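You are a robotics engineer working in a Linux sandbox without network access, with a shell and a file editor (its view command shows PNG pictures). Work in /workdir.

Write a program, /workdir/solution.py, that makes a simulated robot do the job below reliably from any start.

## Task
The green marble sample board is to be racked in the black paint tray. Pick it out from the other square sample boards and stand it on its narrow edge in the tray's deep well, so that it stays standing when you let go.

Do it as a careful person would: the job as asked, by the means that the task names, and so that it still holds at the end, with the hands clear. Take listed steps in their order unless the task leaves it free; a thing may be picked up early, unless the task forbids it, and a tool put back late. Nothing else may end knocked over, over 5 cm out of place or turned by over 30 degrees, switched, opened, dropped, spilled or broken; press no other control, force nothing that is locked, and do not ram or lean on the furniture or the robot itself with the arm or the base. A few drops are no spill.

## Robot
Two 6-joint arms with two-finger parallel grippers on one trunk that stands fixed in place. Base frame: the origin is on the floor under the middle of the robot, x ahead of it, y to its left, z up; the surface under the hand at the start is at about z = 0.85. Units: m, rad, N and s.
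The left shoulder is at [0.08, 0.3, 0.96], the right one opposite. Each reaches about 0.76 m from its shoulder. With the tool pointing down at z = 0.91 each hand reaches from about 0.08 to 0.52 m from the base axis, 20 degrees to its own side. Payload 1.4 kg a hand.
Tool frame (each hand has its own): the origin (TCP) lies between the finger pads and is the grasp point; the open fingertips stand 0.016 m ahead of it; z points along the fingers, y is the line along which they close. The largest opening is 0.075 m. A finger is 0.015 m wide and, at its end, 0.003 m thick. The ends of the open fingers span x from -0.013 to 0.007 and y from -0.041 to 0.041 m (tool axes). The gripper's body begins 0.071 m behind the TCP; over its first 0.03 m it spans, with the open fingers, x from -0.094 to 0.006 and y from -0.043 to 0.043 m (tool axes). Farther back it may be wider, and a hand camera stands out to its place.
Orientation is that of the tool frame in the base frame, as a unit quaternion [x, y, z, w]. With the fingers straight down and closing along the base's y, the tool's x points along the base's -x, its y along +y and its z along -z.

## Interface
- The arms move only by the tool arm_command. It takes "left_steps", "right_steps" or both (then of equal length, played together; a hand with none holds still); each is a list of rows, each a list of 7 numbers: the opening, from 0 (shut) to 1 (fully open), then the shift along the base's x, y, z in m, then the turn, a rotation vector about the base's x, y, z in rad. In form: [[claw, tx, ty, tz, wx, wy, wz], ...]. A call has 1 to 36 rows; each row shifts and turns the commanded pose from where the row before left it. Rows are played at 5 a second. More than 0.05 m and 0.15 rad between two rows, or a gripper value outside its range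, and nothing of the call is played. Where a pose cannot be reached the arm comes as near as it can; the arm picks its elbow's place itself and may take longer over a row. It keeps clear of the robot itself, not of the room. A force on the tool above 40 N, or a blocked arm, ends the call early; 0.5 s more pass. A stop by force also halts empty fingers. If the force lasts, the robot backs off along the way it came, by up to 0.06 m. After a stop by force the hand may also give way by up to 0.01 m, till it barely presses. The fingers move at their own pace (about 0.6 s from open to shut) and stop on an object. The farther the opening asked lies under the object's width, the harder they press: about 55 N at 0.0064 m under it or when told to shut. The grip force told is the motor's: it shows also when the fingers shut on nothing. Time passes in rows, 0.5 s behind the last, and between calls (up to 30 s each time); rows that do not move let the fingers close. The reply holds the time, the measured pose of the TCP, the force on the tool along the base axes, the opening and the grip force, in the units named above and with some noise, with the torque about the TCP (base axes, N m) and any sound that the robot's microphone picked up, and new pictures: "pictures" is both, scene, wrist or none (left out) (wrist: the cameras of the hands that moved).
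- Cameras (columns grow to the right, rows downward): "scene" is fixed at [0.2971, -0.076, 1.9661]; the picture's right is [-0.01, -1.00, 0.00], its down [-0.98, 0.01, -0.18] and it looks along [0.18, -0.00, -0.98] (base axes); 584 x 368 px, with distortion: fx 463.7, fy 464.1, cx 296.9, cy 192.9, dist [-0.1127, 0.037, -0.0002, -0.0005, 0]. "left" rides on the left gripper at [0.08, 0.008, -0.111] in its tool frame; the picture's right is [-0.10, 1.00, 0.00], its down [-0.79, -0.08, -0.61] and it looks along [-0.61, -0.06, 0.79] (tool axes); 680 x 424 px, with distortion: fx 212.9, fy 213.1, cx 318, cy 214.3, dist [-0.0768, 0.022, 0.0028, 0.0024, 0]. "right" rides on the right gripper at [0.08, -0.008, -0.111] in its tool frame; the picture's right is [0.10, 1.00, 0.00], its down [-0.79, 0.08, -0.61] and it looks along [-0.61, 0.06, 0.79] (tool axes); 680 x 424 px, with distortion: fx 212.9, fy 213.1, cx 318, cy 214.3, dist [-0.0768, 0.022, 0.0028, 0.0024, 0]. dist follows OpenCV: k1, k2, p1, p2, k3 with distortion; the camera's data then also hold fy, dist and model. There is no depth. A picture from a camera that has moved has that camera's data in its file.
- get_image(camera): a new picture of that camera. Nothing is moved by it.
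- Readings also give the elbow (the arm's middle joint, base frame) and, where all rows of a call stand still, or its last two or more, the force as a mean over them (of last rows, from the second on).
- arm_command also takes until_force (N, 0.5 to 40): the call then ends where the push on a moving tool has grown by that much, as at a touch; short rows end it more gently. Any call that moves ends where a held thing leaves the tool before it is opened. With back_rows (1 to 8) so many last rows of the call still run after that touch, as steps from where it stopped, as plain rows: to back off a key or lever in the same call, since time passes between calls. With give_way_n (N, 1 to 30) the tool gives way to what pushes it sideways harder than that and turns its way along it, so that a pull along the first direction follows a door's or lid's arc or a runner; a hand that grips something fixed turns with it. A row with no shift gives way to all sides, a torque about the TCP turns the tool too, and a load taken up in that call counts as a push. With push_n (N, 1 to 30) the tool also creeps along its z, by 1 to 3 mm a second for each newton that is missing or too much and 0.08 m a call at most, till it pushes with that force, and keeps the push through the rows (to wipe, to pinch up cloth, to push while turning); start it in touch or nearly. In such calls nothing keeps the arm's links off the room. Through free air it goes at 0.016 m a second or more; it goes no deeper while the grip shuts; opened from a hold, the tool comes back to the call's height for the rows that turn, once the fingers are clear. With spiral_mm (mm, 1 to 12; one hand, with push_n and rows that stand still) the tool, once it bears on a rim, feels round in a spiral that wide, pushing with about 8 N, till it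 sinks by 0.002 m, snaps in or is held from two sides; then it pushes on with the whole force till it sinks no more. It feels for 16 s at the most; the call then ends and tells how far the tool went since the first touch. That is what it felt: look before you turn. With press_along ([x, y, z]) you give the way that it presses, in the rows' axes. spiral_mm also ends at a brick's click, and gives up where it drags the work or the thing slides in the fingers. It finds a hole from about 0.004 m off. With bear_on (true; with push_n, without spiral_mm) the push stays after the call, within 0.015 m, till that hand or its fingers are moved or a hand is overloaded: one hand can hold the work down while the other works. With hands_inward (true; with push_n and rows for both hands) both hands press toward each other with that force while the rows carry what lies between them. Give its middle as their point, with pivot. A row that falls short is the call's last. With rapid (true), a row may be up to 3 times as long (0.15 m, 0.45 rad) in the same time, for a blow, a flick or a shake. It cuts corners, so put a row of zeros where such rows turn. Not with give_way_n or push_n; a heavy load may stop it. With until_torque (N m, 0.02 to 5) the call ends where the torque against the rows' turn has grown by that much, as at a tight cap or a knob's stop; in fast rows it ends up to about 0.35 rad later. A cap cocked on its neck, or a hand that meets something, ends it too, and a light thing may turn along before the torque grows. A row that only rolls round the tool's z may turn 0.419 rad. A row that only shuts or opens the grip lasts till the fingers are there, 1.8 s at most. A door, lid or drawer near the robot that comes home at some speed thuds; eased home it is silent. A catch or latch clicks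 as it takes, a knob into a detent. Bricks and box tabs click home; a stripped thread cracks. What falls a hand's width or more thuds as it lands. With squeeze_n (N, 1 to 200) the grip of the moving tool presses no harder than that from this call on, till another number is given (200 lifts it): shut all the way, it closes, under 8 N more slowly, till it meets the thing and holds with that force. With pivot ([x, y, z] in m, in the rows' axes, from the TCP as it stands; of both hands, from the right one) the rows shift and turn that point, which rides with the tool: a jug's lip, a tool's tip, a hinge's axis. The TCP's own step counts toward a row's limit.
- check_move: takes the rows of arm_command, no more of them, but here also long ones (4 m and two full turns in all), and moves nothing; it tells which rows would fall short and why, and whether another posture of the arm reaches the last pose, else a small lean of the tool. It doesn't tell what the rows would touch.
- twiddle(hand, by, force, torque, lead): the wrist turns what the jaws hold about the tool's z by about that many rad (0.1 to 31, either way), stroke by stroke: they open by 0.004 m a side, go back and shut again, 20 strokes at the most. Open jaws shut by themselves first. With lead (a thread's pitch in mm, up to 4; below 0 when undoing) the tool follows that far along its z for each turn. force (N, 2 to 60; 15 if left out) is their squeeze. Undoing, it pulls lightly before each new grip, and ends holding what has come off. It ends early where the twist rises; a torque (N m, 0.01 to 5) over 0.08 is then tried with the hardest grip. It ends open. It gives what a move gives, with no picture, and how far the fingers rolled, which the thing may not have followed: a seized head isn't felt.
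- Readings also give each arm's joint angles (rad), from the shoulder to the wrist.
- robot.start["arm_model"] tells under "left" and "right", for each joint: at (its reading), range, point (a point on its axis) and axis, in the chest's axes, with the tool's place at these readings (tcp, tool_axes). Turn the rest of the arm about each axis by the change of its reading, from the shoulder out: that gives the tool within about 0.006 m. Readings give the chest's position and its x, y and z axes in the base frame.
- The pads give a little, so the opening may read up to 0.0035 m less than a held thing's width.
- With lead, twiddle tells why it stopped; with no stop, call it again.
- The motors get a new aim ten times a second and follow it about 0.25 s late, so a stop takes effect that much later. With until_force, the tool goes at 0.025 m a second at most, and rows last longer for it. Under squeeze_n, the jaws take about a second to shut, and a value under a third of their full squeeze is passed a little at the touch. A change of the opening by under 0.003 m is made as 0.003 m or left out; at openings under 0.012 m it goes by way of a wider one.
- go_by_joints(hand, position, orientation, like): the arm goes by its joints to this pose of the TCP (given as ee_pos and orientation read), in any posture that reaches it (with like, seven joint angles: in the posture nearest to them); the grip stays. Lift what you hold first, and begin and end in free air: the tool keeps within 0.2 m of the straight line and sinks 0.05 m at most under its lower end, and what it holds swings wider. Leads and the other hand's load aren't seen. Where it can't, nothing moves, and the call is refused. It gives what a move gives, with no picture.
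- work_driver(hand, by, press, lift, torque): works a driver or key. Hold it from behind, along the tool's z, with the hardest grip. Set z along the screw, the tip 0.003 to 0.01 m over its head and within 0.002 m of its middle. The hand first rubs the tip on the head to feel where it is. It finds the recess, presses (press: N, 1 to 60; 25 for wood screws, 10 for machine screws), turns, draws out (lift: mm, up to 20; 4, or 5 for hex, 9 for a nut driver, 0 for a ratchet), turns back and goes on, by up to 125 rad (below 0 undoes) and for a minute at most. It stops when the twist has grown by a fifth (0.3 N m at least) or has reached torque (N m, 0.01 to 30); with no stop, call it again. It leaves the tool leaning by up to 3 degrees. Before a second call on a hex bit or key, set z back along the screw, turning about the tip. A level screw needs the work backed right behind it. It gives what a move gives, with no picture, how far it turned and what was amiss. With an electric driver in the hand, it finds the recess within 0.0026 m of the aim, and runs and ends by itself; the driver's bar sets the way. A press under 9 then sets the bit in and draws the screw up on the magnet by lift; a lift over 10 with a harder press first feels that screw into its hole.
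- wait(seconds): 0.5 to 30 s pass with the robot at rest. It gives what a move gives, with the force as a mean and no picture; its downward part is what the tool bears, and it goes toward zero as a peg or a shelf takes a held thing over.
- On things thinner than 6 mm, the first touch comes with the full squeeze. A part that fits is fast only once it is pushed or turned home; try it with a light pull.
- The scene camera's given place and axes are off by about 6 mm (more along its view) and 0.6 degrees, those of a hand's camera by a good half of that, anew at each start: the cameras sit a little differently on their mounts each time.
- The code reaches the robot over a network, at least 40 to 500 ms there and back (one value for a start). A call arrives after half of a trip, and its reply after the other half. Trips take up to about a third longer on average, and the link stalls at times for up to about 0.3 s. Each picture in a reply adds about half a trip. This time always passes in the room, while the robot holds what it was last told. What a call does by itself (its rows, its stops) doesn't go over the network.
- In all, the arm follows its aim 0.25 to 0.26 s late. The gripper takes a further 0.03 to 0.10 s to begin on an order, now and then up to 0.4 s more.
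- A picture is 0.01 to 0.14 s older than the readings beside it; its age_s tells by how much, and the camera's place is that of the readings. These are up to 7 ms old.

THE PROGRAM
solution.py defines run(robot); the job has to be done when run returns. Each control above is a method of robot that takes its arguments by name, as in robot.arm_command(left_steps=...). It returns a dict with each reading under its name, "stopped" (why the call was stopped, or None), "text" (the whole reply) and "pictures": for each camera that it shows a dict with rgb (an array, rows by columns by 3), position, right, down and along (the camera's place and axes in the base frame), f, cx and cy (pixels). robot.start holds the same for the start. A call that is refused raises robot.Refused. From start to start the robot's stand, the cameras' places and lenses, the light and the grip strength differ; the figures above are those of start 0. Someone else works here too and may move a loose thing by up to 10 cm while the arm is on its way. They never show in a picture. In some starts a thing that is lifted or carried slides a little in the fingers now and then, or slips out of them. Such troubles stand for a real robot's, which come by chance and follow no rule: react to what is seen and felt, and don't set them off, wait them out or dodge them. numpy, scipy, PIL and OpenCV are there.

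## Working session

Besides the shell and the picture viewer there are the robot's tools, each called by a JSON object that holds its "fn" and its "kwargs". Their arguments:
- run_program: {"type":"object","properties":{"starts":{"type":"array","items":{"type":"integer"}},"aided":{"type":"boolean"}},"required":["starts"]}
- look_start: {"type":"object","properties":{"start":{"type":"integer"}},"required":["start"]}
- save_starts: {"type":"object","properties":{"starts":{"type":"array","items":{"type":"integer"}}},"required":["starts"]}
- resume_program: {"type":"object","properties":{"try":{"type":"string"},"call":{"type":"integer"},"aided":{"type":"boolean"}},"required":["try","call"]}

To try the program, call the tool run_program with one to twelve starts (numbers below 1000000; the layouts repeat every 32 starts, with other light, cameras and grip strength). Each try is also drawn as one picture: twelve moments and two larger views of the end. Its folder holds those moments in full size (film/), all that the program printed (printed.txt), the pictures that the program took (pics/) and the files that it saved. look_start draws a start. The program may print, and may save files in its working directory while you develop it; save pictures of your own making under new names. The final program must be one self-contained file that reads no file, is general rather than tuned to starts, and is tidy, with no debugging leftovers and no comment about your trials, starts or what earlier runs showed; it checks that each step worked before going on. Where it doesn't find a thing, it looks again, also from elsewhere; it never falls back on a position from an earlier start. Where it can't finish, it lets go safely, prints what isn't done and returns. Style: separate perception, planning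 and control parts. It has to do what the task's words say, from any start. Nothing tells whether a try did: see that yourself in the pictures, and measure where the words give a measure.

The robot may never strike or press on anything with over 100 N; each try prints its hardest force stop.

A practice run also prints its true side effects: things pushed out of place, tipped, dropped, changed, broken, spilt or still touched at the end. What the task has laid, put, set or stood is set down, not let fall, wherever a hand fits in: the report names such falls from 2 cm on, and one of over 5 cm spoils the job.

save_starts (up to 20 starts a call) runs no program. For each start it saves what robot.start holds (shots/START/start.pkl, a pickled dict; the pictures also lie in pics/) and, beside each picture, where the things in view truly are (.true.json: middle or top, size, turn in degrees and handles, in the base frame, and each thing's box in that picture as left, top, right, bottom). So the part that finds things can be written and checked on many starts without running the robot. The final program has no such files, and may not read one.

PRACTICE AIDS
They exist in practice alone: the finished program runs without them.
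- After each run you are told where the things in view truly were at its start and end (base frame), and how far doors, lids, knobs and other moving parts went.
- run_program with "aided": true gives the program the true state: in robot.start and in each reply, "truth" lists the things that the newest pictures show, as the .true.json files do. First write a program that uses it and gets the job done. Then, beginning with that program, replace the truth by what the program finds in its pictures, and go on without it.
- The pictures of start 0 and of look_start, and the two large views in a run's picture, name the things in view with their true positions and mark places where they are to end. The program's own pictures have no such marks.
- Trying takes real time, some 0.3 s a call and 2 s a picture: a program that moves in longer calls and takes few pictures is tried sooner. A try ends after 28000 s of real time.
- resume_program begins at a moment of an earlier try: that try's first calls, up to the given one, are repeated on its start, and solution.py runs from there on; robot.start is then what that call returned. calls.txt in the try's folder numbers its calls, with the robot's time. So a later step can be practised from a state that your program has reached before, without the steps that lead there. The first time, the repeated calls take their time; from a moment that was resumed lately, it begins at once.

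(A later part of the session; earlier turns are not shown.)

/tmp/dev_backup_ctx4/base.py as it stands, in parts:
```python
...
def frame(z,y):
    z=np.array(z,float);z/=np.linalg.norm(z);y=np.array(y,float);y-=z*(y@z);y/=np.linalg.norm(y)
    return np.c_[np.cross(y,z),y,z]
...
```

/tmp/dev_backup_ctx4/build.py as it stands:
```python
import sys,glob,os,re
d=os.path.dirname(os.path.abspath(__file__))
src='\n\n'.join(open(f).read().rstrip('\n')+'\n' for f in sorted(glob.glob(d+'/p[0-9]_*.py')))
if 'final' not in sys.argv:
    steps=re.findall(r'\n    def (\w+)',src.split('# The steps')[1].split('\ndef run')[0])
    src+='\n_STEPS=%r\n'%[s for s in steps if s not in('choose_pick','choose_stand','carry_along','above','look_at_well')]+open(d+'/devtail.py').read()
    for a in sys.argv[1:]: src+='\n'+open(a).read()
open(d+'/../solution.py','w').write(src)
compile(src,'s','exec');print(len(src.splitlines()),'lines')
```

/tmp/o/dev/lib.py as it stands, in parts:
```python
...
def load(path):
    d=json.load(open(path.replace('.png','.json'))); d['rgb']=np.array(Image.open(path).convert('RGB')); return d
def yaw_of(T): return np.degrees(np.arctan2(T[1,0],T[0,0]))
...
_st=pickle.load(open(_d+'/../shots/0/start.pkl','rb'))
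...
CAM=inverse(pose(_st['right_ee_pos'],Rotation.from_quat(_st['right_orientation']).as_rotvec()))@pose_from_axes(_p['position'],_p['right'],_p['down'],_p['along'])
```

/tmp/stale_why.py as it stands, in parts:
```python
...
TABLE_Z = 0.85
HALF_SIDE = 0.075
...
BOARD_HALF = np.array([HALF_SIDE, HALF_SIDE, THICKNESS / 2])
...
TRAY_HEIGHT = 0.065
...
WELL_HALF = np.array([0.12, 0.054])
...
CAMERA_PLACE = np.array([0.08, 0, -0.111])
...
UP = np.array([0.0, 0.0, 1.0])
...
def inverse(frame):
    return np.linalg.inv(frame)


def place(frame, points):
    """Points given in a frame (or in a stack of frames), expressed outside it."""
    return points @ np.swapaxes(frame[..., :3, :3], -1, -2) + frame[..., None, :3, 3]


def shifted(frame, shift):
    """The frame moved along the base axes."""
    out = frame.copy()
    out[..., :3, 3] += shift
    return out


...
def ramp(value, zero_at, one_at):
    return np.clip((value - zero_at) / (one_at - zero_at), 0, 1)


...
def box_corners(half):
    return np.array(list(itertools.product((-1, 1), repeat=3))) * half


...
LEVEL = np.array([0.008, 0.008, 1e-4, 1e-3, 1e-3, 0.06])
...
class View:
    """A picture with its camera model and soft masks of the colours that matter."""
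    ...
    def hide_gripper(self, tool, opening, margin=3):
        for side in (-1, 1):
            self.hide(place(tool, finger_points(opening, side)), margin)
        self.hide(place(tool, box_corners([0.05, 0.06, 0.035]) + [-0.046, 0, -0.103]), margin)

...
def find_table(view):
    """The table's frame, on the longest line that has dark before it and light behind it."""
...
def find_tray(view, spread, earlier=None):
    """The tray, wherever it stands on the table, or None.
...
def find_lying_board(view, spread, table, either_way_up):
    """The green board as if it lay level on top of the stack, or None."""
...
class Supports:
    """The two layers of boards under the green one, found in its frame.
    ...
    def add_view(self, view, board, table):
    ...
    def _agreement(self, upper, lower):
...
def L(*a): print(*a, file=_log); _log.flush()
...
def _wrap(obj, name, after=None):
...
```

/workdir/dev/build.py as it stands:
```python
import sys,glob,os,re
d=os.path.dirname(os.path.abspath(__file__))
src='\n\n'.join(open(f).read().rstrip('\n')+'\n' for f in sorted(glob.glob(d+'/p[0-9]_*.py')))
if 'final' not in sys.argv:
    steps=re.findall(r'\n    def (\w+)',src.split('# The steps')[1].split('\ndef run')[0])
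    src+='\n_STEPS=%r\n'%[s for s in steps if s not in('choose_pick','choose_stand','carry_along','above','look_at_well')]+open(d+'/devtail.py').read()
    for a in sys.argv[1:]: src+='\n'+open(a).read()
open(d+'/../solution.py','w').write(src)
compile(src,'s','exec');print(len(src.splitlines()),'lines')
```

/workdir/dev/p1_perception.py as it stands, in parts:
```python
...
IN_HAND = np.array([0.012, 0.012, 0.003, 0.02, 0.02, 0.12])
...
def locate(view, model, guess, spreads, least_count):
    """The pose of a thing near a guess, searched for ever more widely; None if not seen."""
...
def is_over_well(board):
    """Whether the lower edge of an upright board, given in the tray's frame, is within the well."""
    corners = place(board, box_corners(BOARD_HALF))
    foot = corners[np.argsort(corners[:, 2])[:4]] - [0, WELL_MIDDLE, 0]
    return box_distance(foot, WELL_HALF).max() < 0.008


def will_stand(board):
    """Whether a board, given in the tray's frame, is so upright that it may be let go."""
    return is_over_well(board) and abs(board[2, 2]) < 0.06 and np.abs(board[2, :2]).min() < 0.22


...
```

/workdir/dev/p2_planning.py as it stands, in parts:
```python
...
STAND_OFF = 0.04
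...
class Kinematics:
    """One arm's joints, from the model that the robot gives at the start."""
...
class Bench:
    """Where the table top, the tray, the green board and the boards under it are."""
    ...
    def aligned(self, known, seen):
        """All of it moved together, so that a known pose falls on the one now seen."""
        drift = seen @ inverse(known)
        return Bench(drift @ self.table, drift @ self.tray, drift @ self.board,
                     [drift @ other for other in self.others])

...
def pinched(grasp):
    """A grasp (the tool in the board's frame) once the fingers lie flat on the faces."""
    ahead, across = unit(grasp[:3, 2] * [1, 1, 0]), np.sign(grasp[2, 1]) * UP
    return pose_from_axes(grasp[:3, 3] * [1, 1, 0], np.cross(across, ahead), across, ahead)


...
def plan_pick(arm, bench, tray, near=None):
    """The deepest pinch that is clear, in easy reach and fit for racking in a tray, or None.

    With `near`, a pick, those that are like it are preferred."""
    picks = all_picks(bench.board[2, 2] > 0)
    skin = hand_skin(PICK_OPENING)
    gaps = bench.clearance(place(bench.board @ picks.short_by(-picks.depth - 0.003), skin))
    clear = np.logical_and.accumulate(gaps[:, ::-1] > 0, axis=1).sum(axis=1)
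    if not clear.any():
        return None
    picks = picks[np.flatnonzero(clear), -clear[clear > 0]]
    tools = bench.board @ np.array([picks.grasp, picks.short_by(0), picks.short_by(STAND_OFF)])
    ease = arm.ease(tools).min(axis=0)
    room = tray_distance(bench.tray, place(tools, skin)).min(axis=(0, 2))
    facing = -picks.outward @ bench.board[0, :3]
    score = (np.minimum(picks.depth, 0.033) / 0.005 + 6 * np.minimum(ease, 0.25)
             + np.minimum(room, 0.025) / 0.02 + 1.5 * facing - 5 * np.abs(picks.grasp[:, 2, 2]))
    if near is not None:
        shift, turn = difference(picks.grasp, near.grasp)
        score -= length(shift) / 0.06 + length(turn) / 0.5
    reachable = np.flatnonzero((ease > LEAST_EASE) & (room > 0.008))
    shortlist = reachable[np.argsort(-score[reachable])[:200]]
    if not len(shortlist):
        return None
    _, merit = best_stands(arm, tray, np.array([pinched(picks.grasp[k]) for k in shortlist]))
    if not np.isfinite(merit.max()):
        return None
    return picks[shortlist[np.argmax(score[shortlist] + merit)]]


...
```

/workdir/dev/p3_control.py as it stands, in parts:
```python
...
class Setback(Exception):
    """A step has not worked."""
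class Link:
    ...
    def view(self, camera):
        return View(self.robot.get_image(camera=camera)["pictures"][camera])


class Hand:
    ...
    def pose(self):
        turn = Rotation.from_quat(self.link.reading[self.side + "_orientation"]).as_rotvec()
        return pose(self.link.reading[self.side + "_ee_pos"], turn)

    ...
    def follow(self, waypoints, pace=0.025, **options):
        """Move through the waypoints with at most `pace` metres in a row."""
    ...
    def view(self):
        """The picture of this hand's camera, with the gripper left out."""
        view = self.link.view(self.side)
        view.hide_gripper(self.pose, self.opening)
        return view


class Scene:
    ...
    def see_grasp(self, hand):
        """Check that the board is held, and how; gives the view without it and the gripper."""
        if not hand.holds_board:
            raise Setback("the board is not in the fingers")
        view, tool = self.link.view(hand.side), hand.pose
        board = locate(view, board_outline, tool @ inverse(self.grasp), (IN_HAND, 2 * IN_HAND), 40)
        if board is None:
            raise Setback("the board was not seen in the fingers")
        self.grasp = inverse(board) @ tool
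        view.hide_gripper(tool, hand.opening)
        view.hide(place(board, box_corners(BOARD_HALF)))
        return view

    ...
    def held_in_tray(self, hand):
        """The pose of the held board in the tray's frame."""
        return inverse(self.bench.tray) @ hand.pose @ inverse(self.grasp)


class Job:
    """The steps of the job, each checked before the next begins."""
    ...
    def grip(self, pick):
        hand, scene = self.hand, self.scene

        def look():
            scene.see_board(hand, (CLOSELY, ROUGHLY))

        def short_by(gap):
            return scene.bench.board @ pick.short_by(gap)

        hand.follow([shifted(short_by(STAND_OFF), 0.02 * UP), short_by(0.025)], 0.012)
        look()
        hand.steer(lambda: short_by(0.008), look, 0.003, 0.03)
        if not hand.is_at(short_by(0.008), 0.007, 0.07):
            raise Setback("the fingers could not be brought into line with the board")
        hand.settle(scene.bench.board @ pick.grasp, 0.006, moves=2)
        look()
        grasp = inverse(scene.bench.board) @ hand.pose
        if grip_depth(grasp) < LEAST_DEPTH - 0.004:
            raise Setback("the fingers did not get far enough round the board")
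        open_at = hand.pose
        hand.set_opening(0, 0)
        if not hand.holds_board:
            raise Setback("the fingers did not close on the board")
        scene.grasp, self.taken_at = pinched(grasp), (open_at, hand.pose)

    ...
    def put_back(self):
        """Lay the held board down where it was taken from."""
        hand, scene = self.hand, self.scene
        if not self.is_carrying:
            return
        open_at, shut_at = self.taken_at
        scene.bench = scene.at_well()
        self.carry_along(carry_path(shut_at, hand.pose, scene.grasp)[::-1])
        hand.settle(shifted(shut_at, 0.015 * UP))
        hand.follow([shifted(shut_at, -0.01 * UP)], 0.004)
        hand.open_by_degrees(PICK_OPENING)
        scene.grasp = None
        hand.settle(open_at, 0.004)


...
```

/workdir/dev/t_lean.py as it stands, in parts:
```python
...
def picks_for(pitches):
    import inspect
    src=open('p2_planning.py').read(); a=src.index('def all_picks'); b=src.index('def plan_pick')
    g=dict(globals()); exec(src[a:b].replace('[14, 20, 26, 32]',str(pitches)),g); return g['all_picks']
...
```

```bash
cd /workdir/dev; cat > t_sup3.py <<'E'
from lib import *
import re,sys
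from multiprocessing import Pool
def P(m):
    a=np.array(m[0].split(),float)/1000; r=np.radians(np.array(m[1].split(),float)); return pose(a,r)
def f(q):
    q=q.copy(); q[:,2]=(q[:,2]+np.pi/4)%(np.pi/2)-np.pi/4
    return np.round(q*[1000,1000,57.3]).astype(int)
TR=np.array([[.03,0,np.radians(15)],[.04,0,0]])
def one(d):
    try: L=open(d+'/log.txt').read()
    except: return None
    pre=L.split('== lift')[0]
    if 'setback' in pre or len(re.findall(r"get_image {'camera': 'right'}",pre.split('== grip')[0]))!=2: return None
    bs=[P(m) for m in re.findall(r'    board \[(.*?)\]r\[(.*?)\] tips',L)]
    sc=View(load(sorted(glob.glob(d+'/pics/*scene.png'))[1])); table=find_table(sc); b0=find_lying_board(sc,LEVEL,table,False)
    if b0 is None: return None
    fs=sorted(glob.glob(d+'/pics/*right.png'))[1:4]
    res=[];S=Supports();gap=[];t=time.time()
    for fn,b in zip(fs,bs):
        v=View(load(fn)); tool=v.frame@inverse(CAM); v.hide_gripper(tool,0.06)
        S.add_view(v,b,b@inverse(b0)@table)
        res.append(f(S.squares)); gap.append(int(S._agreement(S.squares[:1],S.squares[1:])[0]-S._agreement(TR[:1],TR[1:])[0]))
    return d.split('/')[-1],np.array(res),gap,time.time()-t
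if __name__=='__main__':
    ds=sorted(sum((glob.glob(f'../runs/{a}_*') for a in sys.argv[1:]),[]))
    R=[r for r in Pool(4).map(one,ds) if r]
    A=np.array([r[1] for r in R])-[[30,0,15],[40,0,0]]
    print(len(R),np.mean([r[3] for r in R]))
    for k,n in enumerate(('one','two','three')): print(n,'mean',A[:,k].mean(0).ravel().round(1),'sd',A[:,k].std(0).ravel().round(1),'max',abs(A[:,k]).max(0).ravel())
    for r,a in zip(R,A):
        if abs(a[1:,0]).max()>4: print(r[0],[x.ravel().tolist() for x in r[1]],r[2])
E
OMP_NUM_THREADS=1 python3 t_sup3.py 020 021 022 023 024 029 034 035 | cut -c1-170 | head -40
```

```text
72 6.741558637883928
one mean [-7.   1.1 -0.6 -5.2  3.6  2.3] sd [13.4  4.   8.2 10.4  4.4  6.4] max [61 15 30 42 19 43]
two mean [-0.7 -1.4 -1.1  1.8  1.9  0.6] sd [1.4 1.3 2.3 3.  1.6 1.3] max [ 6  7 18 16  8  6]
three mean [-0.7 -1.5 -0.8  1.1  1.1  0.4] sd [1.  1.  1.8 1.7 1.1 0.9] max [ 3  6 15  7  3  3]
034_start256 [[15, 8, 25, 26, 13, 12], [24, 3, 19, 42, 7, 3], [30, -2, 14, 41, 1, -1]] [-12, 6, 27]
035_start386 [[22, 15, -6, 40, 1, 0], [30, -7, -3, 41, 0, -2], [31, -6, 0, 41, -2, -1]] [6, 14, 22]
```

```bash
cd /workdir/dev; cat > t_rim.py <<'E'
from lib import *
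import re,sys
def P(a,r): return pose(np.array(a.split(),float)/1000,np.radians(np.array(r.split(),float)))
out=[]
for d in sorted(sum((glob.glob(f'../runs/{a}_*') for a in sys.argv[1:]),[])):
    try: L=open(d+'/log.txt').read()
    except: continue
    for m in re.finditer(r"fit board s0.012 share([\d.]+) n(\d+) e(\d).*\n(?:    fit board.*\n)?    grasp \[(.*?)\]r\[(.*?)\] depth \S+ board \[(.*?)\]r\[(.*?)\]\n(?:    fit tray.*\n)+    tray \w+ \[(.*?)\]r\[(.*?)\]",L):
        g=m.groups(); grasp,board,tray=P(*g[3:5]),P(*g[5:7]),P(*g[7:9])
        b=inverse(tray)@board; eye=place(b@grasp,CAMERA_PLACE[None])[0]
        c=place(b,box_corners(BOARD_HALF)); foot=c[c[:,2]<TRAY_HEIGHT]
        if not len(foot): continue
        cr=foot+(eye-foot)*(TRAY_HEIGHT-foot[:,2:])/(eye[2]-foot[:,2:])
        out.append((abs(cr[:,0]).max(),float(g[0]),int(g[1]),int(g[2]),d.split('/')[-1],eye[2]))
out.sort(reverse=True); print(len(out))
for o in out[:32]: print('%.3f share %.2f n%d e%d %s eye z %.3f'%o)
print(np.percentile([o[0] for o in out],[10,50,75,90]))
E
python3 t_rim.py 020 021 022 023 029 030 031 034 035
```

```text
216
0.147 share 0.85 n97 e6 022_start162 eye z 0.209
0.141 share 0.98 n112 e7 034_start265 eye z 0.215
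0.139 share 0.70 n42 e3 035_start386 eye z 0.115
0.138 share 0.89 n102 e6 035_start361 eye z 0.195
0.138 share 0.75 n45 e4 035_start386 eye z 0.087
0.135 share 0.93 n106 e6 022_start162 eye z 0.226
0.135 share 0.86 n98 e6 030_start237 eye z 0.219
0.134 share 0.82 n49 e4 035_start386 eye z 0.126
0.133 share 0.91 n104 e6 035_start361 eye z 0.207
0.132 share 0.94 n107 e6 034_start265 eye z 0.237
0.132 share 0.98 n112 e7 035_start361 eye z 0.212
0.132 share 0.98 n92 e6 022_start167 eye z 0.173
0.130 share 0.88 n100 e6 023_start201 eye z 0.192
0.130 share 1.00 n114 e7 022_start162 eye z 0.224
0.129 share 0.92 n105 e7 031_start201 eye z 0.194
0.128 share 0.93 n106 e7 023_start206 eye z 0.192
0.128 share 0.84 n96 e7 035_start322 eye z 0.188
0.128 share 0.93 n106 e6 034_start263 eye z 0.195
0.127 share 0.85 n97 e6 022_start165 eye z 0.219
0.125 share 0.90 n103 e7 031_start201 eye z 0.210
0.125 share 0.93 n56 e4 022_start168 eye z 0.132
0.125 share 0.97 n91 e6 022_start167 eye z 0.193
0.124 share 0.86 n98 e7 035_start322 eye z 0.203
0.124 share 0.86 n98 e6 030_start237 eye z 0.236
0.123 share 1.00 n95 e6 020_start139 eye z 0.223
0.123 share 0.97 n92 e6 020_start139 eye z 0.206
0.123 share 0.98 n59 e4 029_start132 eye z 0.182
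0.122 share 0.88 n53 e3 022_start164 eye z 0.173
0.122 share 0.97 n58 e4 034_start270 eye z 0.145
0.121 share 0.95 n57 e4 035_start334 eye z 0.154
0.121 share 0.81 n75 e5 022_start167 eye z 0.221
0.120 share 1.00 n60 e4 035_start329 eye z 0.160
[0.082 0.101 0.114 0.125]
```

```bash
cd /workdir/dev; python3 - <<'E'
def sub(f,a,b):
    s=open(f).read(); assert s.count(a)==1,(f,a,s.count(a)); open(f,'w').write(s.replace(a,b))
sub('p1_perception.py','''def will_stand(board):''','''def rim_hides(board, eye):
    """Whether an eye sees neither foot nor top of a board in the well; all in the tray's frame."""
    corners = place(board, box_corners(BOARD_HALF))
    foot = corners[corners[:, 2] < TRAY_HEIGHT]
    at_rim = foot + (eye - foot) * (TRAY_HEIGHT - foot[:, 2:]) / (eye[2] - foot[:, 2:])
    return (is_over_well(board) and eye[2] < corners[:, 2].max()
            and (np.abs(at_rim[:, 0]) > WELL_HALF[0] + 0.005).any())


def will_stand(board):''')
sub('p2_planning.py','''    With `near`, a pick, those that are like it are preferred."""''','''    Those are preferred from which the camera sees two sides of the stack, and those that
    are like the pick `near`."""''')
sub('p2_planning.py','''    score = (np.minimum(picks.depth, 0.033) / 0.005 + 6 * np.minimum(ease, 0.25)
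             + np.minimum(room, 0.025) / 0.02 + 1.5 * facing - 5 * np.abs(picks.grasp[:, 2, 2]))''','''    eyes = place(picks.short_by(STAND_OFF), CAMERA_PLACE[None])[:, 0, :2]
    two_sides = ramp(np.abs(eyes).min(axis=1), HALF_SIDE, HALF_SIDE + 0.04)
    score = (np.minimum(picks.depth, 0.033) / 0.005 + 6 * np.minimum(ease, 0.25) + 2 * two_sides
             + np.minimum(room, 0.025) / 0.02 + 1.5 * facing - 5 * np.abs(picks.grasp[:, 2, 2]))''')
sub('p3_control.py','''        board = locate(view, board_outline, tool @ inverse(self.grasp), (IN_HAND, 2 * IN_HAND), 40)
        if board is None:''','''        board = tool @ inverse(self.grasp)
        if not rim_hides(self.held_in_tray(hand), (inverse(self.bench.tray) @ view.frame)[:3, 3]):
            board = locate(view, board_outline, board, (IN_HAND, 2 * IN_HAND), 40)
        if board is None:''')
sub('p3_control.py','''        scene.grasp, self.taken_at = pinched(grasp), (open_at, hand.pose)''','''        scene.grasp = pinched(grasp)
        self.taken_at = np.array([open_at, hand.pose]) @ inverse(scene.grasp)''')
sub('p3_control.py','''        """Lay the held board down where it was taken from."""''','''        """Lay the held board down as it was taken, however it has slid in the fingers since."""''')
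sub('p3_control.py','''        open_at, shut_at = self.taken_at
''','''        open_at, shut_at = self.taken_at @ scene.grasp
''')
E
awk 'length>100' p?_*.py
cat > t_plan4.py <<'E'
from lib import *
from multiprocessing import Pool
import collections
def one(a):
    (x,y),seed=a
    r=np.random.default_rng(seed); arm=Kinematics(_st,'right')
    sc=View(_st['pictures']['scene'])
    off=pose([*(r.normal(size=2)*0.008),0],[0,0,r.normal()*0.015])
    table=off@pose([EDGE,0,TABLE_Z]); tray=off@pose([0.55,-0.15,TABLE_Z]); board=off@pose([x,y,0.895])
    p=plan_pick(arm,Bench(table,tray,board),tray)
    sup=[board@pose([0.029+r.normal()*0.0015,-0.0014,-0.018],[0,0,0.245]),board@pose([0.041,0.002,-0.036])]
    d=pose(r.normal(size=3)*[0.008,0.008,0.004],r.normal(size=3)*0.012); d=board@d@inverse(board)
    q=plan_pick(arm,Bench(table,tray,board,sup).aligned(np.eye(4),d),tray,p) if p else None
    f=lambda p:None if p is None else ('A' if p.grasp[2,1]<0 else 'B',int(p.depth*1000+.5))
    return (x,y),f(p),f(q)
import sys
EDGE=float(sys.argv[1])
if __name__=='__main__':
    R=Pool(4).map(one,[(l,s) for l in eval(sys.argv[2]) for s in range(int(sys.argv[3]))])
    for k,v in sorted(collections.Counter(R).items(),key=str): print(k,v)
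E
python3 - <<'E'
from lib import *
import glob
for d in ('035_start386','034_start256','034_start257'):
    sc=View(load(sorted(glob.glob(f'../runs/{d}/pics/*scene.png'))[1])); t=find_table(sc); print(t[:3,3],yaw_of(t),find_lying_board(sc,LEVEL,t,False)[:3,3])
E
```

```text
[ 0.358 -0.038  0.85 ] -6.000000000000001 [0.459 0.243 0.895]
[ 0.422 -0.044  0.85 ] -6.000000000000001 [0.514 0.108 0.895]
[ 0.303 -0.026  0.85 ] -5.0 [0.396 0.207 0.895]
```

```bash
cd /workdir/dev; cat > t_plan4.py <<'E'
from lib import *
from multiprocessing import Pool
import collections,re,sys
def bench_of(d):
    sc=View(load(sorted(glob.glob(f'{d}/pics/*scene.png'))[1])); t=find_table(sc)
    return t,find_tray(sc,LEVEL),find_lying_board(sc,LEVEL,t,False)
def one(a):
    key,(table,tray,board),seed=a
    r=np.random.default_rng(seed); arm=Kinematics(_st,'right')
    off=pose([*(r.normal(size=2)*0.007),0],[0,0,r.normal()*0.012])
    table,tray,board=off@table,off@tray,off@board
    p=plan_pick(arm,Bench(table,tray,board),tray)
    sup=[board@pose([0.029+r.normal()*0.0015,-0.0014,-0.018],[0,0,0.245]),board@pose([0.041,0.002,-0.036])]
    d=pose(r.normal(size=3)*[0.008,0.008,0.004],r.normal(size=3)*0.012); d=board@d@inverse(board)
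    q=plan_pick(arm,Bench(table,tray,board,sup).aligned(np.eye(4),d),tray,p) if p else None
    f=lambda p:None if p is None else 'A' if p.grasp[2,1]<0 else 'B'
    return key,f(p),f(q),q and int(q.depth*1000+.5)
if __name__=='__main__':
    jobs=[]; seen={}
    for d in ['../runs/035_start386']+sorted(glob.glob('../runs/02[0-3]_*')):
        g=re.search(r'T green \[([\d.]+), ([\d.]+)',open(d+'/log.txt').read())
        if g and g.groups() not in seen:
            seen[g.groups()]=b=bench_of(d); jobs+=[(g.groups(),b,s) for s in range(40 if '386' in d else 10)]
    R=Pool(4).map(one,jobs)
    for k,v in sorted(collections.Counter(R).items(),key=str): print(k,v)
E
time OMP_NUM_THREADS=1 python3 t_plan4.py
```

```text
multiprocessing.pool.RemoteTraceback: 
"""
Traceback (most recent call last):
  File "/workdir/dev/t_plan4.py", line 9, in one
    r=np.random.default_rng(seed); arm=Kinematics(_st,'right')
                                                  ^^^
NameError: name '_st' is not defined
"""

The above exception was the direct cause of the following exception:

Traceback (most recent call last):
  File "/workdir/dev/t_plan4.py", line 24, in <module>
    R=Pool(4).map(one,jobs)
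NameError: name '_st' is not defined

real	0m3.855s
user	0m3.532s
sys	0m0.361s
```

```bash
cd /workdir/dev; sed -i 's/^from lib import \*/from lib import *\nfrom lib import _st/' t_plan4.py; time OMP_NUM_THREADS=1 python3 t_plan4.py
```

```text
(('0.41', '0.1'), 'A', 'A', 29) 1
(('0.41', '0.1'), 'A', 'A', 32) 8
(('0.41', '0.1'), 'A', 'A', 35) 1
(('0.41', '0.15'), 'A', 'A', 29) 2
(('0.41', '0.15'), 'A', 'A', 32) 8
(('0.41', '0.2'), 'A', 'A', 29) 2
(('0.41', '0.2'), 'A', 'A', 32) 8
(('0.46', '0.1'), 'A', 'A', 26) 1
(('0.46', '0.1'), 'A', 'A', 29) 3
(('0.46', '0.1'), 'A', 'A', 32) 5
(('0.46', '0.1'), 'A', 'A', 35) 1
(('0.46', '0.15'), 'A', 'A', 26) 1
(('0.46', '0.15'), 'A', 'A', 29) 3
(('0.46', '0.15'), 'A', 'A', 32) 6
(('0.46', '0.25'), 'A', 'A', 26) 3
(('0.46', '0.25'), 'A', 'A', 29) 15
(('0.46', '0.25'), 'A', 'A', 32) 22
(('0.51', '0.1'), 'A', 'A', 26) 1
(('0.51', '0.1'), 'A', 'A', 29) 4
(('0.51', '0.1'), 'A', 'A', 32) 5
real	3m46.926s
user	6m29.643s
sys	0m46.521s
```

```bash
cd /workdir/dev; python3 build.py; cat summ.py
```

```text
1537 lines
import sys,re,glob,json,numpy as np
def nat(s): return int(s.split('start')[-1])
for d in sorted(sum((glob.glob(f'/workdir/runs/{a}_start*') for a in sys.argv[1:]),[]),key=lambda d:(d.split('_')[0],nat(d))):
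    L=open(d+'/log.txt').read().splitlines(); step='';T={};ev=[];dep=[];tips='';sh=[];last=''
    for l in L:
        if l.startswith('=='): step=l[3:]
        elif l.startswith('  #'):
            last=l.split()[0]
            m=re.search(r'F\[.*?\] (.+)',l)
            if m and m.group(1).strip(): ev.append(f'{step}{last}:{m.group(1).strip()[:28]}')
        elif l.startswith('      T'):
            m=re.match(r'\s+T (\w+) (\[.*?\]) (\S+) (\S+)',l);n=m.group(1);p=np.array(json.loads(m.group(2)))
            if n in T and np.linalg.norm(p-T[n])>0.012 and (n!='green' or step in('go_to_board','look_over_bench','withdraw')): ev.append(f'{step}{last}:{n} moved {np.round((p-T[n])*1000).astype(int).tolist()} yaw{m.group(3)}')
            T[n]=p
        elif l.startswith('!!') or 'Error' in l: ev.append(f'{step}{last}:{l[:70]}')
        elif 'depth' in l: dep.append(int(float(l.split('depth ')[1].split()[0])*1000))
        elif l.startswith('    board') and step=='grip': tips=l.split('tips ')[1].split(' sup')[0].replace(' ','')
        elif l.startswith('    fit'): sh.append(float(l.split('share')[1].split()[0]))
    print(d.split('/')[-1],'tips',tips,'depth',dep,'minshare',min(sh or [0]),*ev,sep=' ' if len(ev)<2 else ' ')
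```

{"fn": "run_program", "kwargs": {"starts": [386,366,393,398,418,425], "aided": true}}

```text
start 386: the program ran to its end; ended at 78 s after 47 calls; force stops 0; side effects: none; picture: runs/036_start386/film.png
truly, at the start (base frame, m): green marble sample middle [0.46, 0.25, 0.895], turned -90.0 degrees; paint tray middle [0.55, -0.15, 0.882], turned -90.0 degrees; white marble sample middle [0.49, 0.25, 0.877], turned -75.0 degrees; black marble sample middle [0.5, 0.25, 0.859], turned -90.0 degrees
truly, at the end (base frame, m): green marble sample middle [0.527, -0.052, 0.929], turned 179.0 degrees; paint tray middle [0.55, -0.15, 0.882], turned -90.0 degrees; white marble sample middle [0.49, 0.25, 0.877], turned -75.0 degrees; black marble sample middle [0.5, 0.25, 0.859], turned -90.0 degrees
Done: the green board stands on its edge in the tray's well.

start 366: the program ran to its end; ended at 94 s after 49 calls; force stops 0; side effects: none; picture: runs/036_start366/film.png
truly, at the start (base frame, m): green marble sample middle [0.46, 0.25, 0.895], turned -90.0 degrees; paint tray middle [0.55, -0.15, 0.882], turned -90.0 degrees; white marble sample middle [0.49, 0.25, 0.877], turned -75.0 degrees; black marble sample middle [0.5, 0.25, 0.859], turned -90.0 degrees
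truly, at the end (base frame, m): green marble sample middle [0.519, -0.052, 0.929], turned -180.0 degrees; paint tray middle [0.55, -0.15, 0.882], turned -90.0 degrees; white marble sample middle [0.492, 0.25, 0.877], turned -74.0 degrees; black marble sample middle [0.5, 0.25, 0.859], turned -90.0 degrees
Done: the green board stands on its edge in the tray's well.

start 393: the program ran to its end; ended at 88 s after 48 calls; force stops 0; side effects: none; picture: runs/036_start393/film.png
truly, at the start (base frame, m): green marble sample middle [0.46, 0.25, 0.895], turned -90.0 degrees; paint tray middle [0.55, -0.15, 0.882], turned -90.0 degrees; white marble sample middle [0.49, 0.25, 0.877], turned -75.0 degrees; black marble sample middle [0.5, 0.25, 0.859], turned -90.0 degrees
truly, at the end (base frame, m): green marble sample middle [0.546, -0.051, 0.929], turned -180.0 degrees; paint tray middle [0.55, -0.15, 0.882], turned -90.0 degrees; white marble sample middle [0.494, 0.251, 0.877], turned -73.0 degrees; black marble sample middle [0.5, 0.25, 0.859], turned -90.0 degrees
Done: the green board stands on its edge in the tray's well.

start 398: the program ran to its end; ended at 90 s after 50 calls; force stops 0; side effects: none; picture: runs/036_start398/film.png
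truly, at the start (base frame, m): green marble sample middle [0.46, 0.25, 0.895], turned -90.0 degrees; paint tray middle [0.55, -0.15, 0.882], turned -90.0 degrees; white marble sample middle [0.49, 0.25, 0.877], turned -75.0 degrees; black marble sample middle [0.5, 0.25, 0.859], turned -90.0 degrees
truly, at the end (base frame, m): green marble sample middle [0.52, -0.052, 0.929], turned -180.0 degrees; paint tray middle [0.55, -0.15, 0.882], turned -90.0 degrees; white marble sample middle [0.494, 0.251, 0.877], turned -74.0 degrees; black marble sample middle [0.5, 0.25, 0.859], turned -90.0 degrees
Done: the green board stands on its edge in the tray's well.

start 418: the program ran to its end; ended at 92 s after 48 calls; force stops 0; side effects: none; picture: runs/036_start418/film.png
truly, at the start (base frame, m): green marble sample middle [0.46, 0.25, 0.895], turned -90.0 degrees; paint tray middle [0.55, -0.15, 0.882], turned -90.0 degrees; white marble sample middle [0.49, 0.25, 0.877], turned -75.0 degrees; black marble sample middle [0.5, 0.25, 0.859], turned -90.0 degrees
truly, at the end (base frame, m): green marble sample middle [0.524, -0.053, 0.929], turned 180.0 degrees; paint tray middle [0.55, -0.15, 0.882], turned -90.0 degrees; white marble sample middle [0.49, 0.25, 0.877], turned -75.0 degrees; black marble sample middle [0.5, 0.25, 0.859], turned -90.0 degrees
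Done: the green board stands on its edge in the tray's well.

start 425: the program ran to its end; ended at 86 s after 57 calls; force stops 0; side effects: none; picture: runs/036_start425/film.png
truly, at the start (base frame, m): green marble sample middle [0.46, 0.25, 0.895], turned -90.0 degrees; paint tray middle [0.55, -0.15, 0.882], turned -90.0 degrees; white marble sample middle [0.49, 0.25, 0.877], turned -75.0 degrees; black marble sample middle [0.5, 0.25, 0.859], turned -90.0 degrees
truly, at the end (base frame, m): green marble sample middle [0.542, -0.051, 0.929], turned -180.0 degrees; paint tray middle [0.55, -0.15, 0.882], turned -90.0 degrees; white marble sample middle [0.49, 0.25, 0.877], turned -75.0 degrees; black marble sample middle [0.5, 0.25, 0.859], turned -90.0 degrees
Done: the green board stands on its edge in the tray's well.
```

```bash
cd /workdir/dev; cat > x_odd.py <<'E'
_ap = all_picks
def all_picks(face_up):
    p = _ap(face_up)
    return p[p.grasp[:, 0, 2, 1] > 0]
_wrap(_G, 'rim_hides', lambda r, *a: r and L('    RIM HIDES'))
E
cat > x_back.py <<'E'
_ew = Job.enter_well
_once = []
def _enter(self):
    s = _ew(self)
    if not _once:
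        _once.append(1)
        self.hand.follow([shifted(self.hand.pose, 0.1 * UP)], 0.012)
        self.put_back()
        raise Setback("injected put-back")
    return s
Job.enter_well = _enter
E
python3 build.py x_odd.py
```

```text
1543 lines
```

{"fn": "run_program", "kwargs": {"starts": [386,418,430,387], "aided": true}}

```text
start 386: the program ran to its end; ended at 67 s after 43 calls; force stops 0; side effects: none; picture: runs/037_start386/film.png
truly, at the start (base frame, m): green marble sample middle [0.46, 0.25, 0.895], turned -90.0 degrees; paint tray middle [0.55, -0.15, 0.882], turned -90.0 degrees; white marble sample middle [0.49, 0.25, 0.877], turned -75.0 degrees; black marble sample middle [0.5, 0.25, 0.859], turned -90.0 degrees
truly, at the end (base frame, m): green marble sample middle [0.547, -0.051, 0.929], turned 93.0 degrees; paint tray middle [0.55, -0.15, 0.882], turned -90.0 degrees; white marble sample middle [0.49, 0.25, 0.877], turned -75.0 degrees; black marble sample middle [0.5, 0.25, 0.859], turned -90.0 degrees
Done: the green board stands on its edge in the tray's well.

start 418: the program ran to its end; ended at 94 s after 55 calls; force stops 0; side effects: none; picture: runs/037_start418/film.png
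truly, at the start (base frame, m): green marble sample middle [0.46, 0.25, 0.895], turned -90.0 degrees; paint tray middle [0.55, -0.15, 0.882], turned -90.0 degrees; white marble sample middle [0.49, 0.25, 0.877], turned -75.0 degrees; black marble sample middle [0.5, 0.25, 0.859], turned -90.0 degrees
truly, at the end (base frame, m): green marble sample middle [0.539, -0.053, 0.929], turned 100.0 degrees; paint tray middle [0.55, -0.15, 0.882], turned -90.0 degrees; white marble sample middle [0.49, 0.25, 0.877], turned -75.0 degrees; black marble sample middle [0.5, 0.25, 0.859], turned -90.0 degrees
Done: the green board stands on its edge in the tray's well.

start 430: the program ran to its end; ended at 83 s after 47 calls; force stops 0; side effects: none; picture: runs/037_start430/film.png
truly, at the start (base frame, m): green marble sample middle [0.46, 0.25, 0.895], turned -90.0 degrees; paint tray middle [0.55, -0.15, 0.882], turned -90.0 degrees; white marble sample middle [0.49, 0.25, 0.877], turned -75.0 degrees; black marble sample middle [0.5, 0.25, 0.859], turned -90.0 degrees
truly, at the end (base frame, m): green marble sample middle [0.554, -0.05, 0.929], turned 90.0 degrees; paint tray middle [0.554, -0.148, 0.882], turned -90.0 degrees; white marble sample middle [0.492, 0.251, 0.877], turned -75.0 degrees; black marble sample middle [0.5, 0.25, 0.859], turned -90.0 degrees
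Done: the green board stands on its edge in the tray's well.

start 387: the program ran to its end; ended at 78 s after 42 calls; force stops 0; side effects: none; picture: runs/037_start387/film.png
truly, at the start (base frame, m): green marble sample middle [0.46, 0.15, 0.895], turned -90.0 degrees; paint tray middle [0.55, -0.25, 0.882], turned -90.0 degrees; white marble sample middle [0.49, 0.15, 0.877], turned -75.0 degrees; black marble sample middle [0.5, 0.15, 0.859], turned -90.0 degrees; long stirring stick middle [0.72, 0.45, 0.854], turned -90.0 degrees; rough sample board middle [0.63, 0.64, 0.859], turned -90.0 degrees
truly, at the end (base frame, m): green marble sample middle [0.549, -0.152, 0.929], turned 91.0 degrees; paint tray middle [0.55, -0.25, 0.882], turned -90.0 degrees; white marble sample middle [0.49, 0.15, 0.877], turned -75.0 degrees; black marble sample middle [0.5, 0.15, 0.859], turned -90.0 degrees; rough sample board middle [0.63, 0.64, 0.859], turned -90.0 degrees
Done: the green board stands on its edge in the tray's well.
```

```bash
cd /workdir/dev; grep -c "RIM HIDES" ../runs/037_*/log.txt; python3 summ.py 037 | cut -c1-230; for s in 386 418; do sed -n '/== enter_well/,$p' ../runs/037_start$s/log.txt | grep -E "T green|RIM|board in tray|racked|==" | cut -c1-130; done; python3 build.py x_odd.py x_back.py
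```

```text
../runs/037_start386/log.txt:0
../runs/037_start387/log.txt:0
../runs/037_start418/log.txt:2
../runs/037_start430/log.txt:0
037_start386 tips [[-46,-48,-22],[-37,-37,36]] depth [30, 24, 24, 24, 24] minshare 0.72
037_start387 tips [[-45,-47,-23],[-36,-36,35]] depth [31, 30, 30, 30, 30] minshare 0.89
037_start418 tips [[-61,-50,-16],[-51,-40,42]] depth [15, 11, 11, 10, 10, 10, 10] minshare 0.76
037_start430 tips [[-46,-48,-21],[-36,-37,37]] depth [31, 28, 28, 28, 26, 25] minshare 0.8
== enter_well
      T green [0.544, -0.054, 0.976] 147.0 91 [0.899, 1.053]
    tray True [ 542 -155  847]r[-0.4  1.6  0.2] board in tray [ -4  95 125] tilts [ -1.2 -88.4  -1.1] foot 0.0441
      T green [0.546, -0.054, 0.945] 166.0 91 [0.867, 1.023]
      T green [0.546, -0.054, 0.944] -177.0 90 [0.866, 1.023]
    tray True [ 544 -155  846]r[-0.4  1.7  0.1] board in tray [-3 96 93] tilts [  0.6 -89.4   0.1] foot 0.0137
      T green [0.549, -0.052, 0.934] -168.0 89 [0.855, 1.014]
    tray False [ 544 -155  846]r[-0.4  1.7  0.1] board in tray [ 1 97 83] tilts [  1.2 -88.7   0.6] foot 0.0021
== release
      T green [0.547, -0.051, 0.929] 93.0 90 [0.854, 1.004]
== confirm
    racked True [-3 98 81] [  2.  -88.    0.2]
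== enter_well
      T green [0.548, -0.054, 0.973] 140.0 92 [0.895, 1.051]
      T green [0.549, -0.054, 0.973] 141.0 92 [0.896, 1.051]
    tray True [ 553 -153  855]r[-0.7  0.7 -0.1] board in tray [  0  95 123] tilts [ -1.2 -88.   -1.6] foot 0.0419
      T green [0.547, -0.055, 0.943] 177.0 90 [0.864, 1.022]
      T green [0.547, -0.055, 0.943] -178.0 90 [0.864, 1.022]
      T green [0.547, -0.055, 0.943] -178.0 90 [0.865, 1.022]
    tray True [ 553 -153  855]r[-0.5  0.8 -0.1] board in tray [-1 96 92] tilts [ -0.4 -89.6  -0.2] foot 0.0125
      T green [0.555, -0.051, 0.936] -165.0 88 [0.854, 1.018]
    RIM HIDES
    tray True [ 546 -151  853]r[-1.4  0.9 -0. ] board in tray [14 95 88] tilts [  2.3 -86.9   2.1] foot 0.0056
      T green [0.55, -0.05, 0.936] -174.0 89 [0.854, 1.019]
    tray False [ 546 -151  853]r[-1.4  0.9 -0. ] board in tray [ 8 96 88] tilts [  2.8 -87.    1.2] foot 0.0054
      T green [0.543, -0.052, 0.935] 176.0 90 [0.854, 1.016]
    RIM HIDES
    tray False [ 546 -151  853]r[-1.4  0.9 -0. ] board in tray [ 2 94 86] tilts [  1.3 -88.7   0.2] foot 0.0052
== release
      T green [0.539, -0.053, 0.929] 100.0 90 [0.854, 1.004]
== confirm
    racked True [ 0 97 90] [  1.  -89.   -0.1]
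1555 lines
```

{"fn": "run_program", "kwargs": {"starts": [386,387], "aided": true}}

```text
start 386: the program ran to its end; ended at 160 s after 96 calls; force stops 0; side effects: none; picture: runs/038_start386/film.png
truly, at the start (base frame, m): green marble sample middle [0.46, 0.25, 0.895], turned -90.0 degrees; paint tray middle [0.55, -0.15, 0.882], turned -90.0 degrees; white marble sample middle [0.49, 0.25, 0.877], turned -75.0 degrees; black marble sample middle [0.5, 0.25, 0.859], turned -90.0 degrees
truly, at the end (base frame, m): green marble sample middle [0.497, -0.115, 0.929], turned 92.0 degrees; paint tray middle [0.5, -0.216, 0.882], turned -90.0 degrees; white marble sample middle [0.49, 0.25, 0.877], turned -75.0 degrees; black marble sample middle [0.5, 0.25, 0.859], turned -90.0 degrees
Attempt 1: injected put-back.
Done: the green board stands on its edge in the tray's well.

start 387: the program ran to its end; ended at 219 s after 104 calls; force stops 0; side effects: paint tray was pushed out of place; picture: runs/038_start387/film.png
truly, at the start (base frame, m): green marble sample middle [0.46, 0.15, 0.895], turned -90.0 degrees; paint tray middle [0.55, -0.25, 0.882], turned -90.0 degrees; white marble sample middle [0.49, 0.15, 0.877], turned -75.0 degrees; black marble sample middle [0.5, 0.15, 0.859], turned -90.0 degrees; long stirring stick middle [0.72, 0.45, 0.854], turned -90.0 degrees; rough sample board middle [0.63, 0.64, 0.859], turned -90.0 degrees
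truly, at the end (base frame, m): green marble sample middle [0.564, -0.1, 0.929], turned 103.0 degrees; paint tray middle [0.584, -0.197, 0.882], turned -82.0 degrees; black marble sample middle [0.501, 0.151, 0.859], turned -90.0 degrees; white marble sample middle [0.509, 0.162, 0.877], turned -74.0 degrees; rough sample board middle [0.63, 0.64, 0.859], turned -90.0 degrees
Attempt 1: injected put-back.
Attempt 2: a move was stopped in row 4 (right hand): the arm was blocked (hand on something outside); the commanded pose is now the measured one.
Done: the green board stands on its edge in the tray's well.
```

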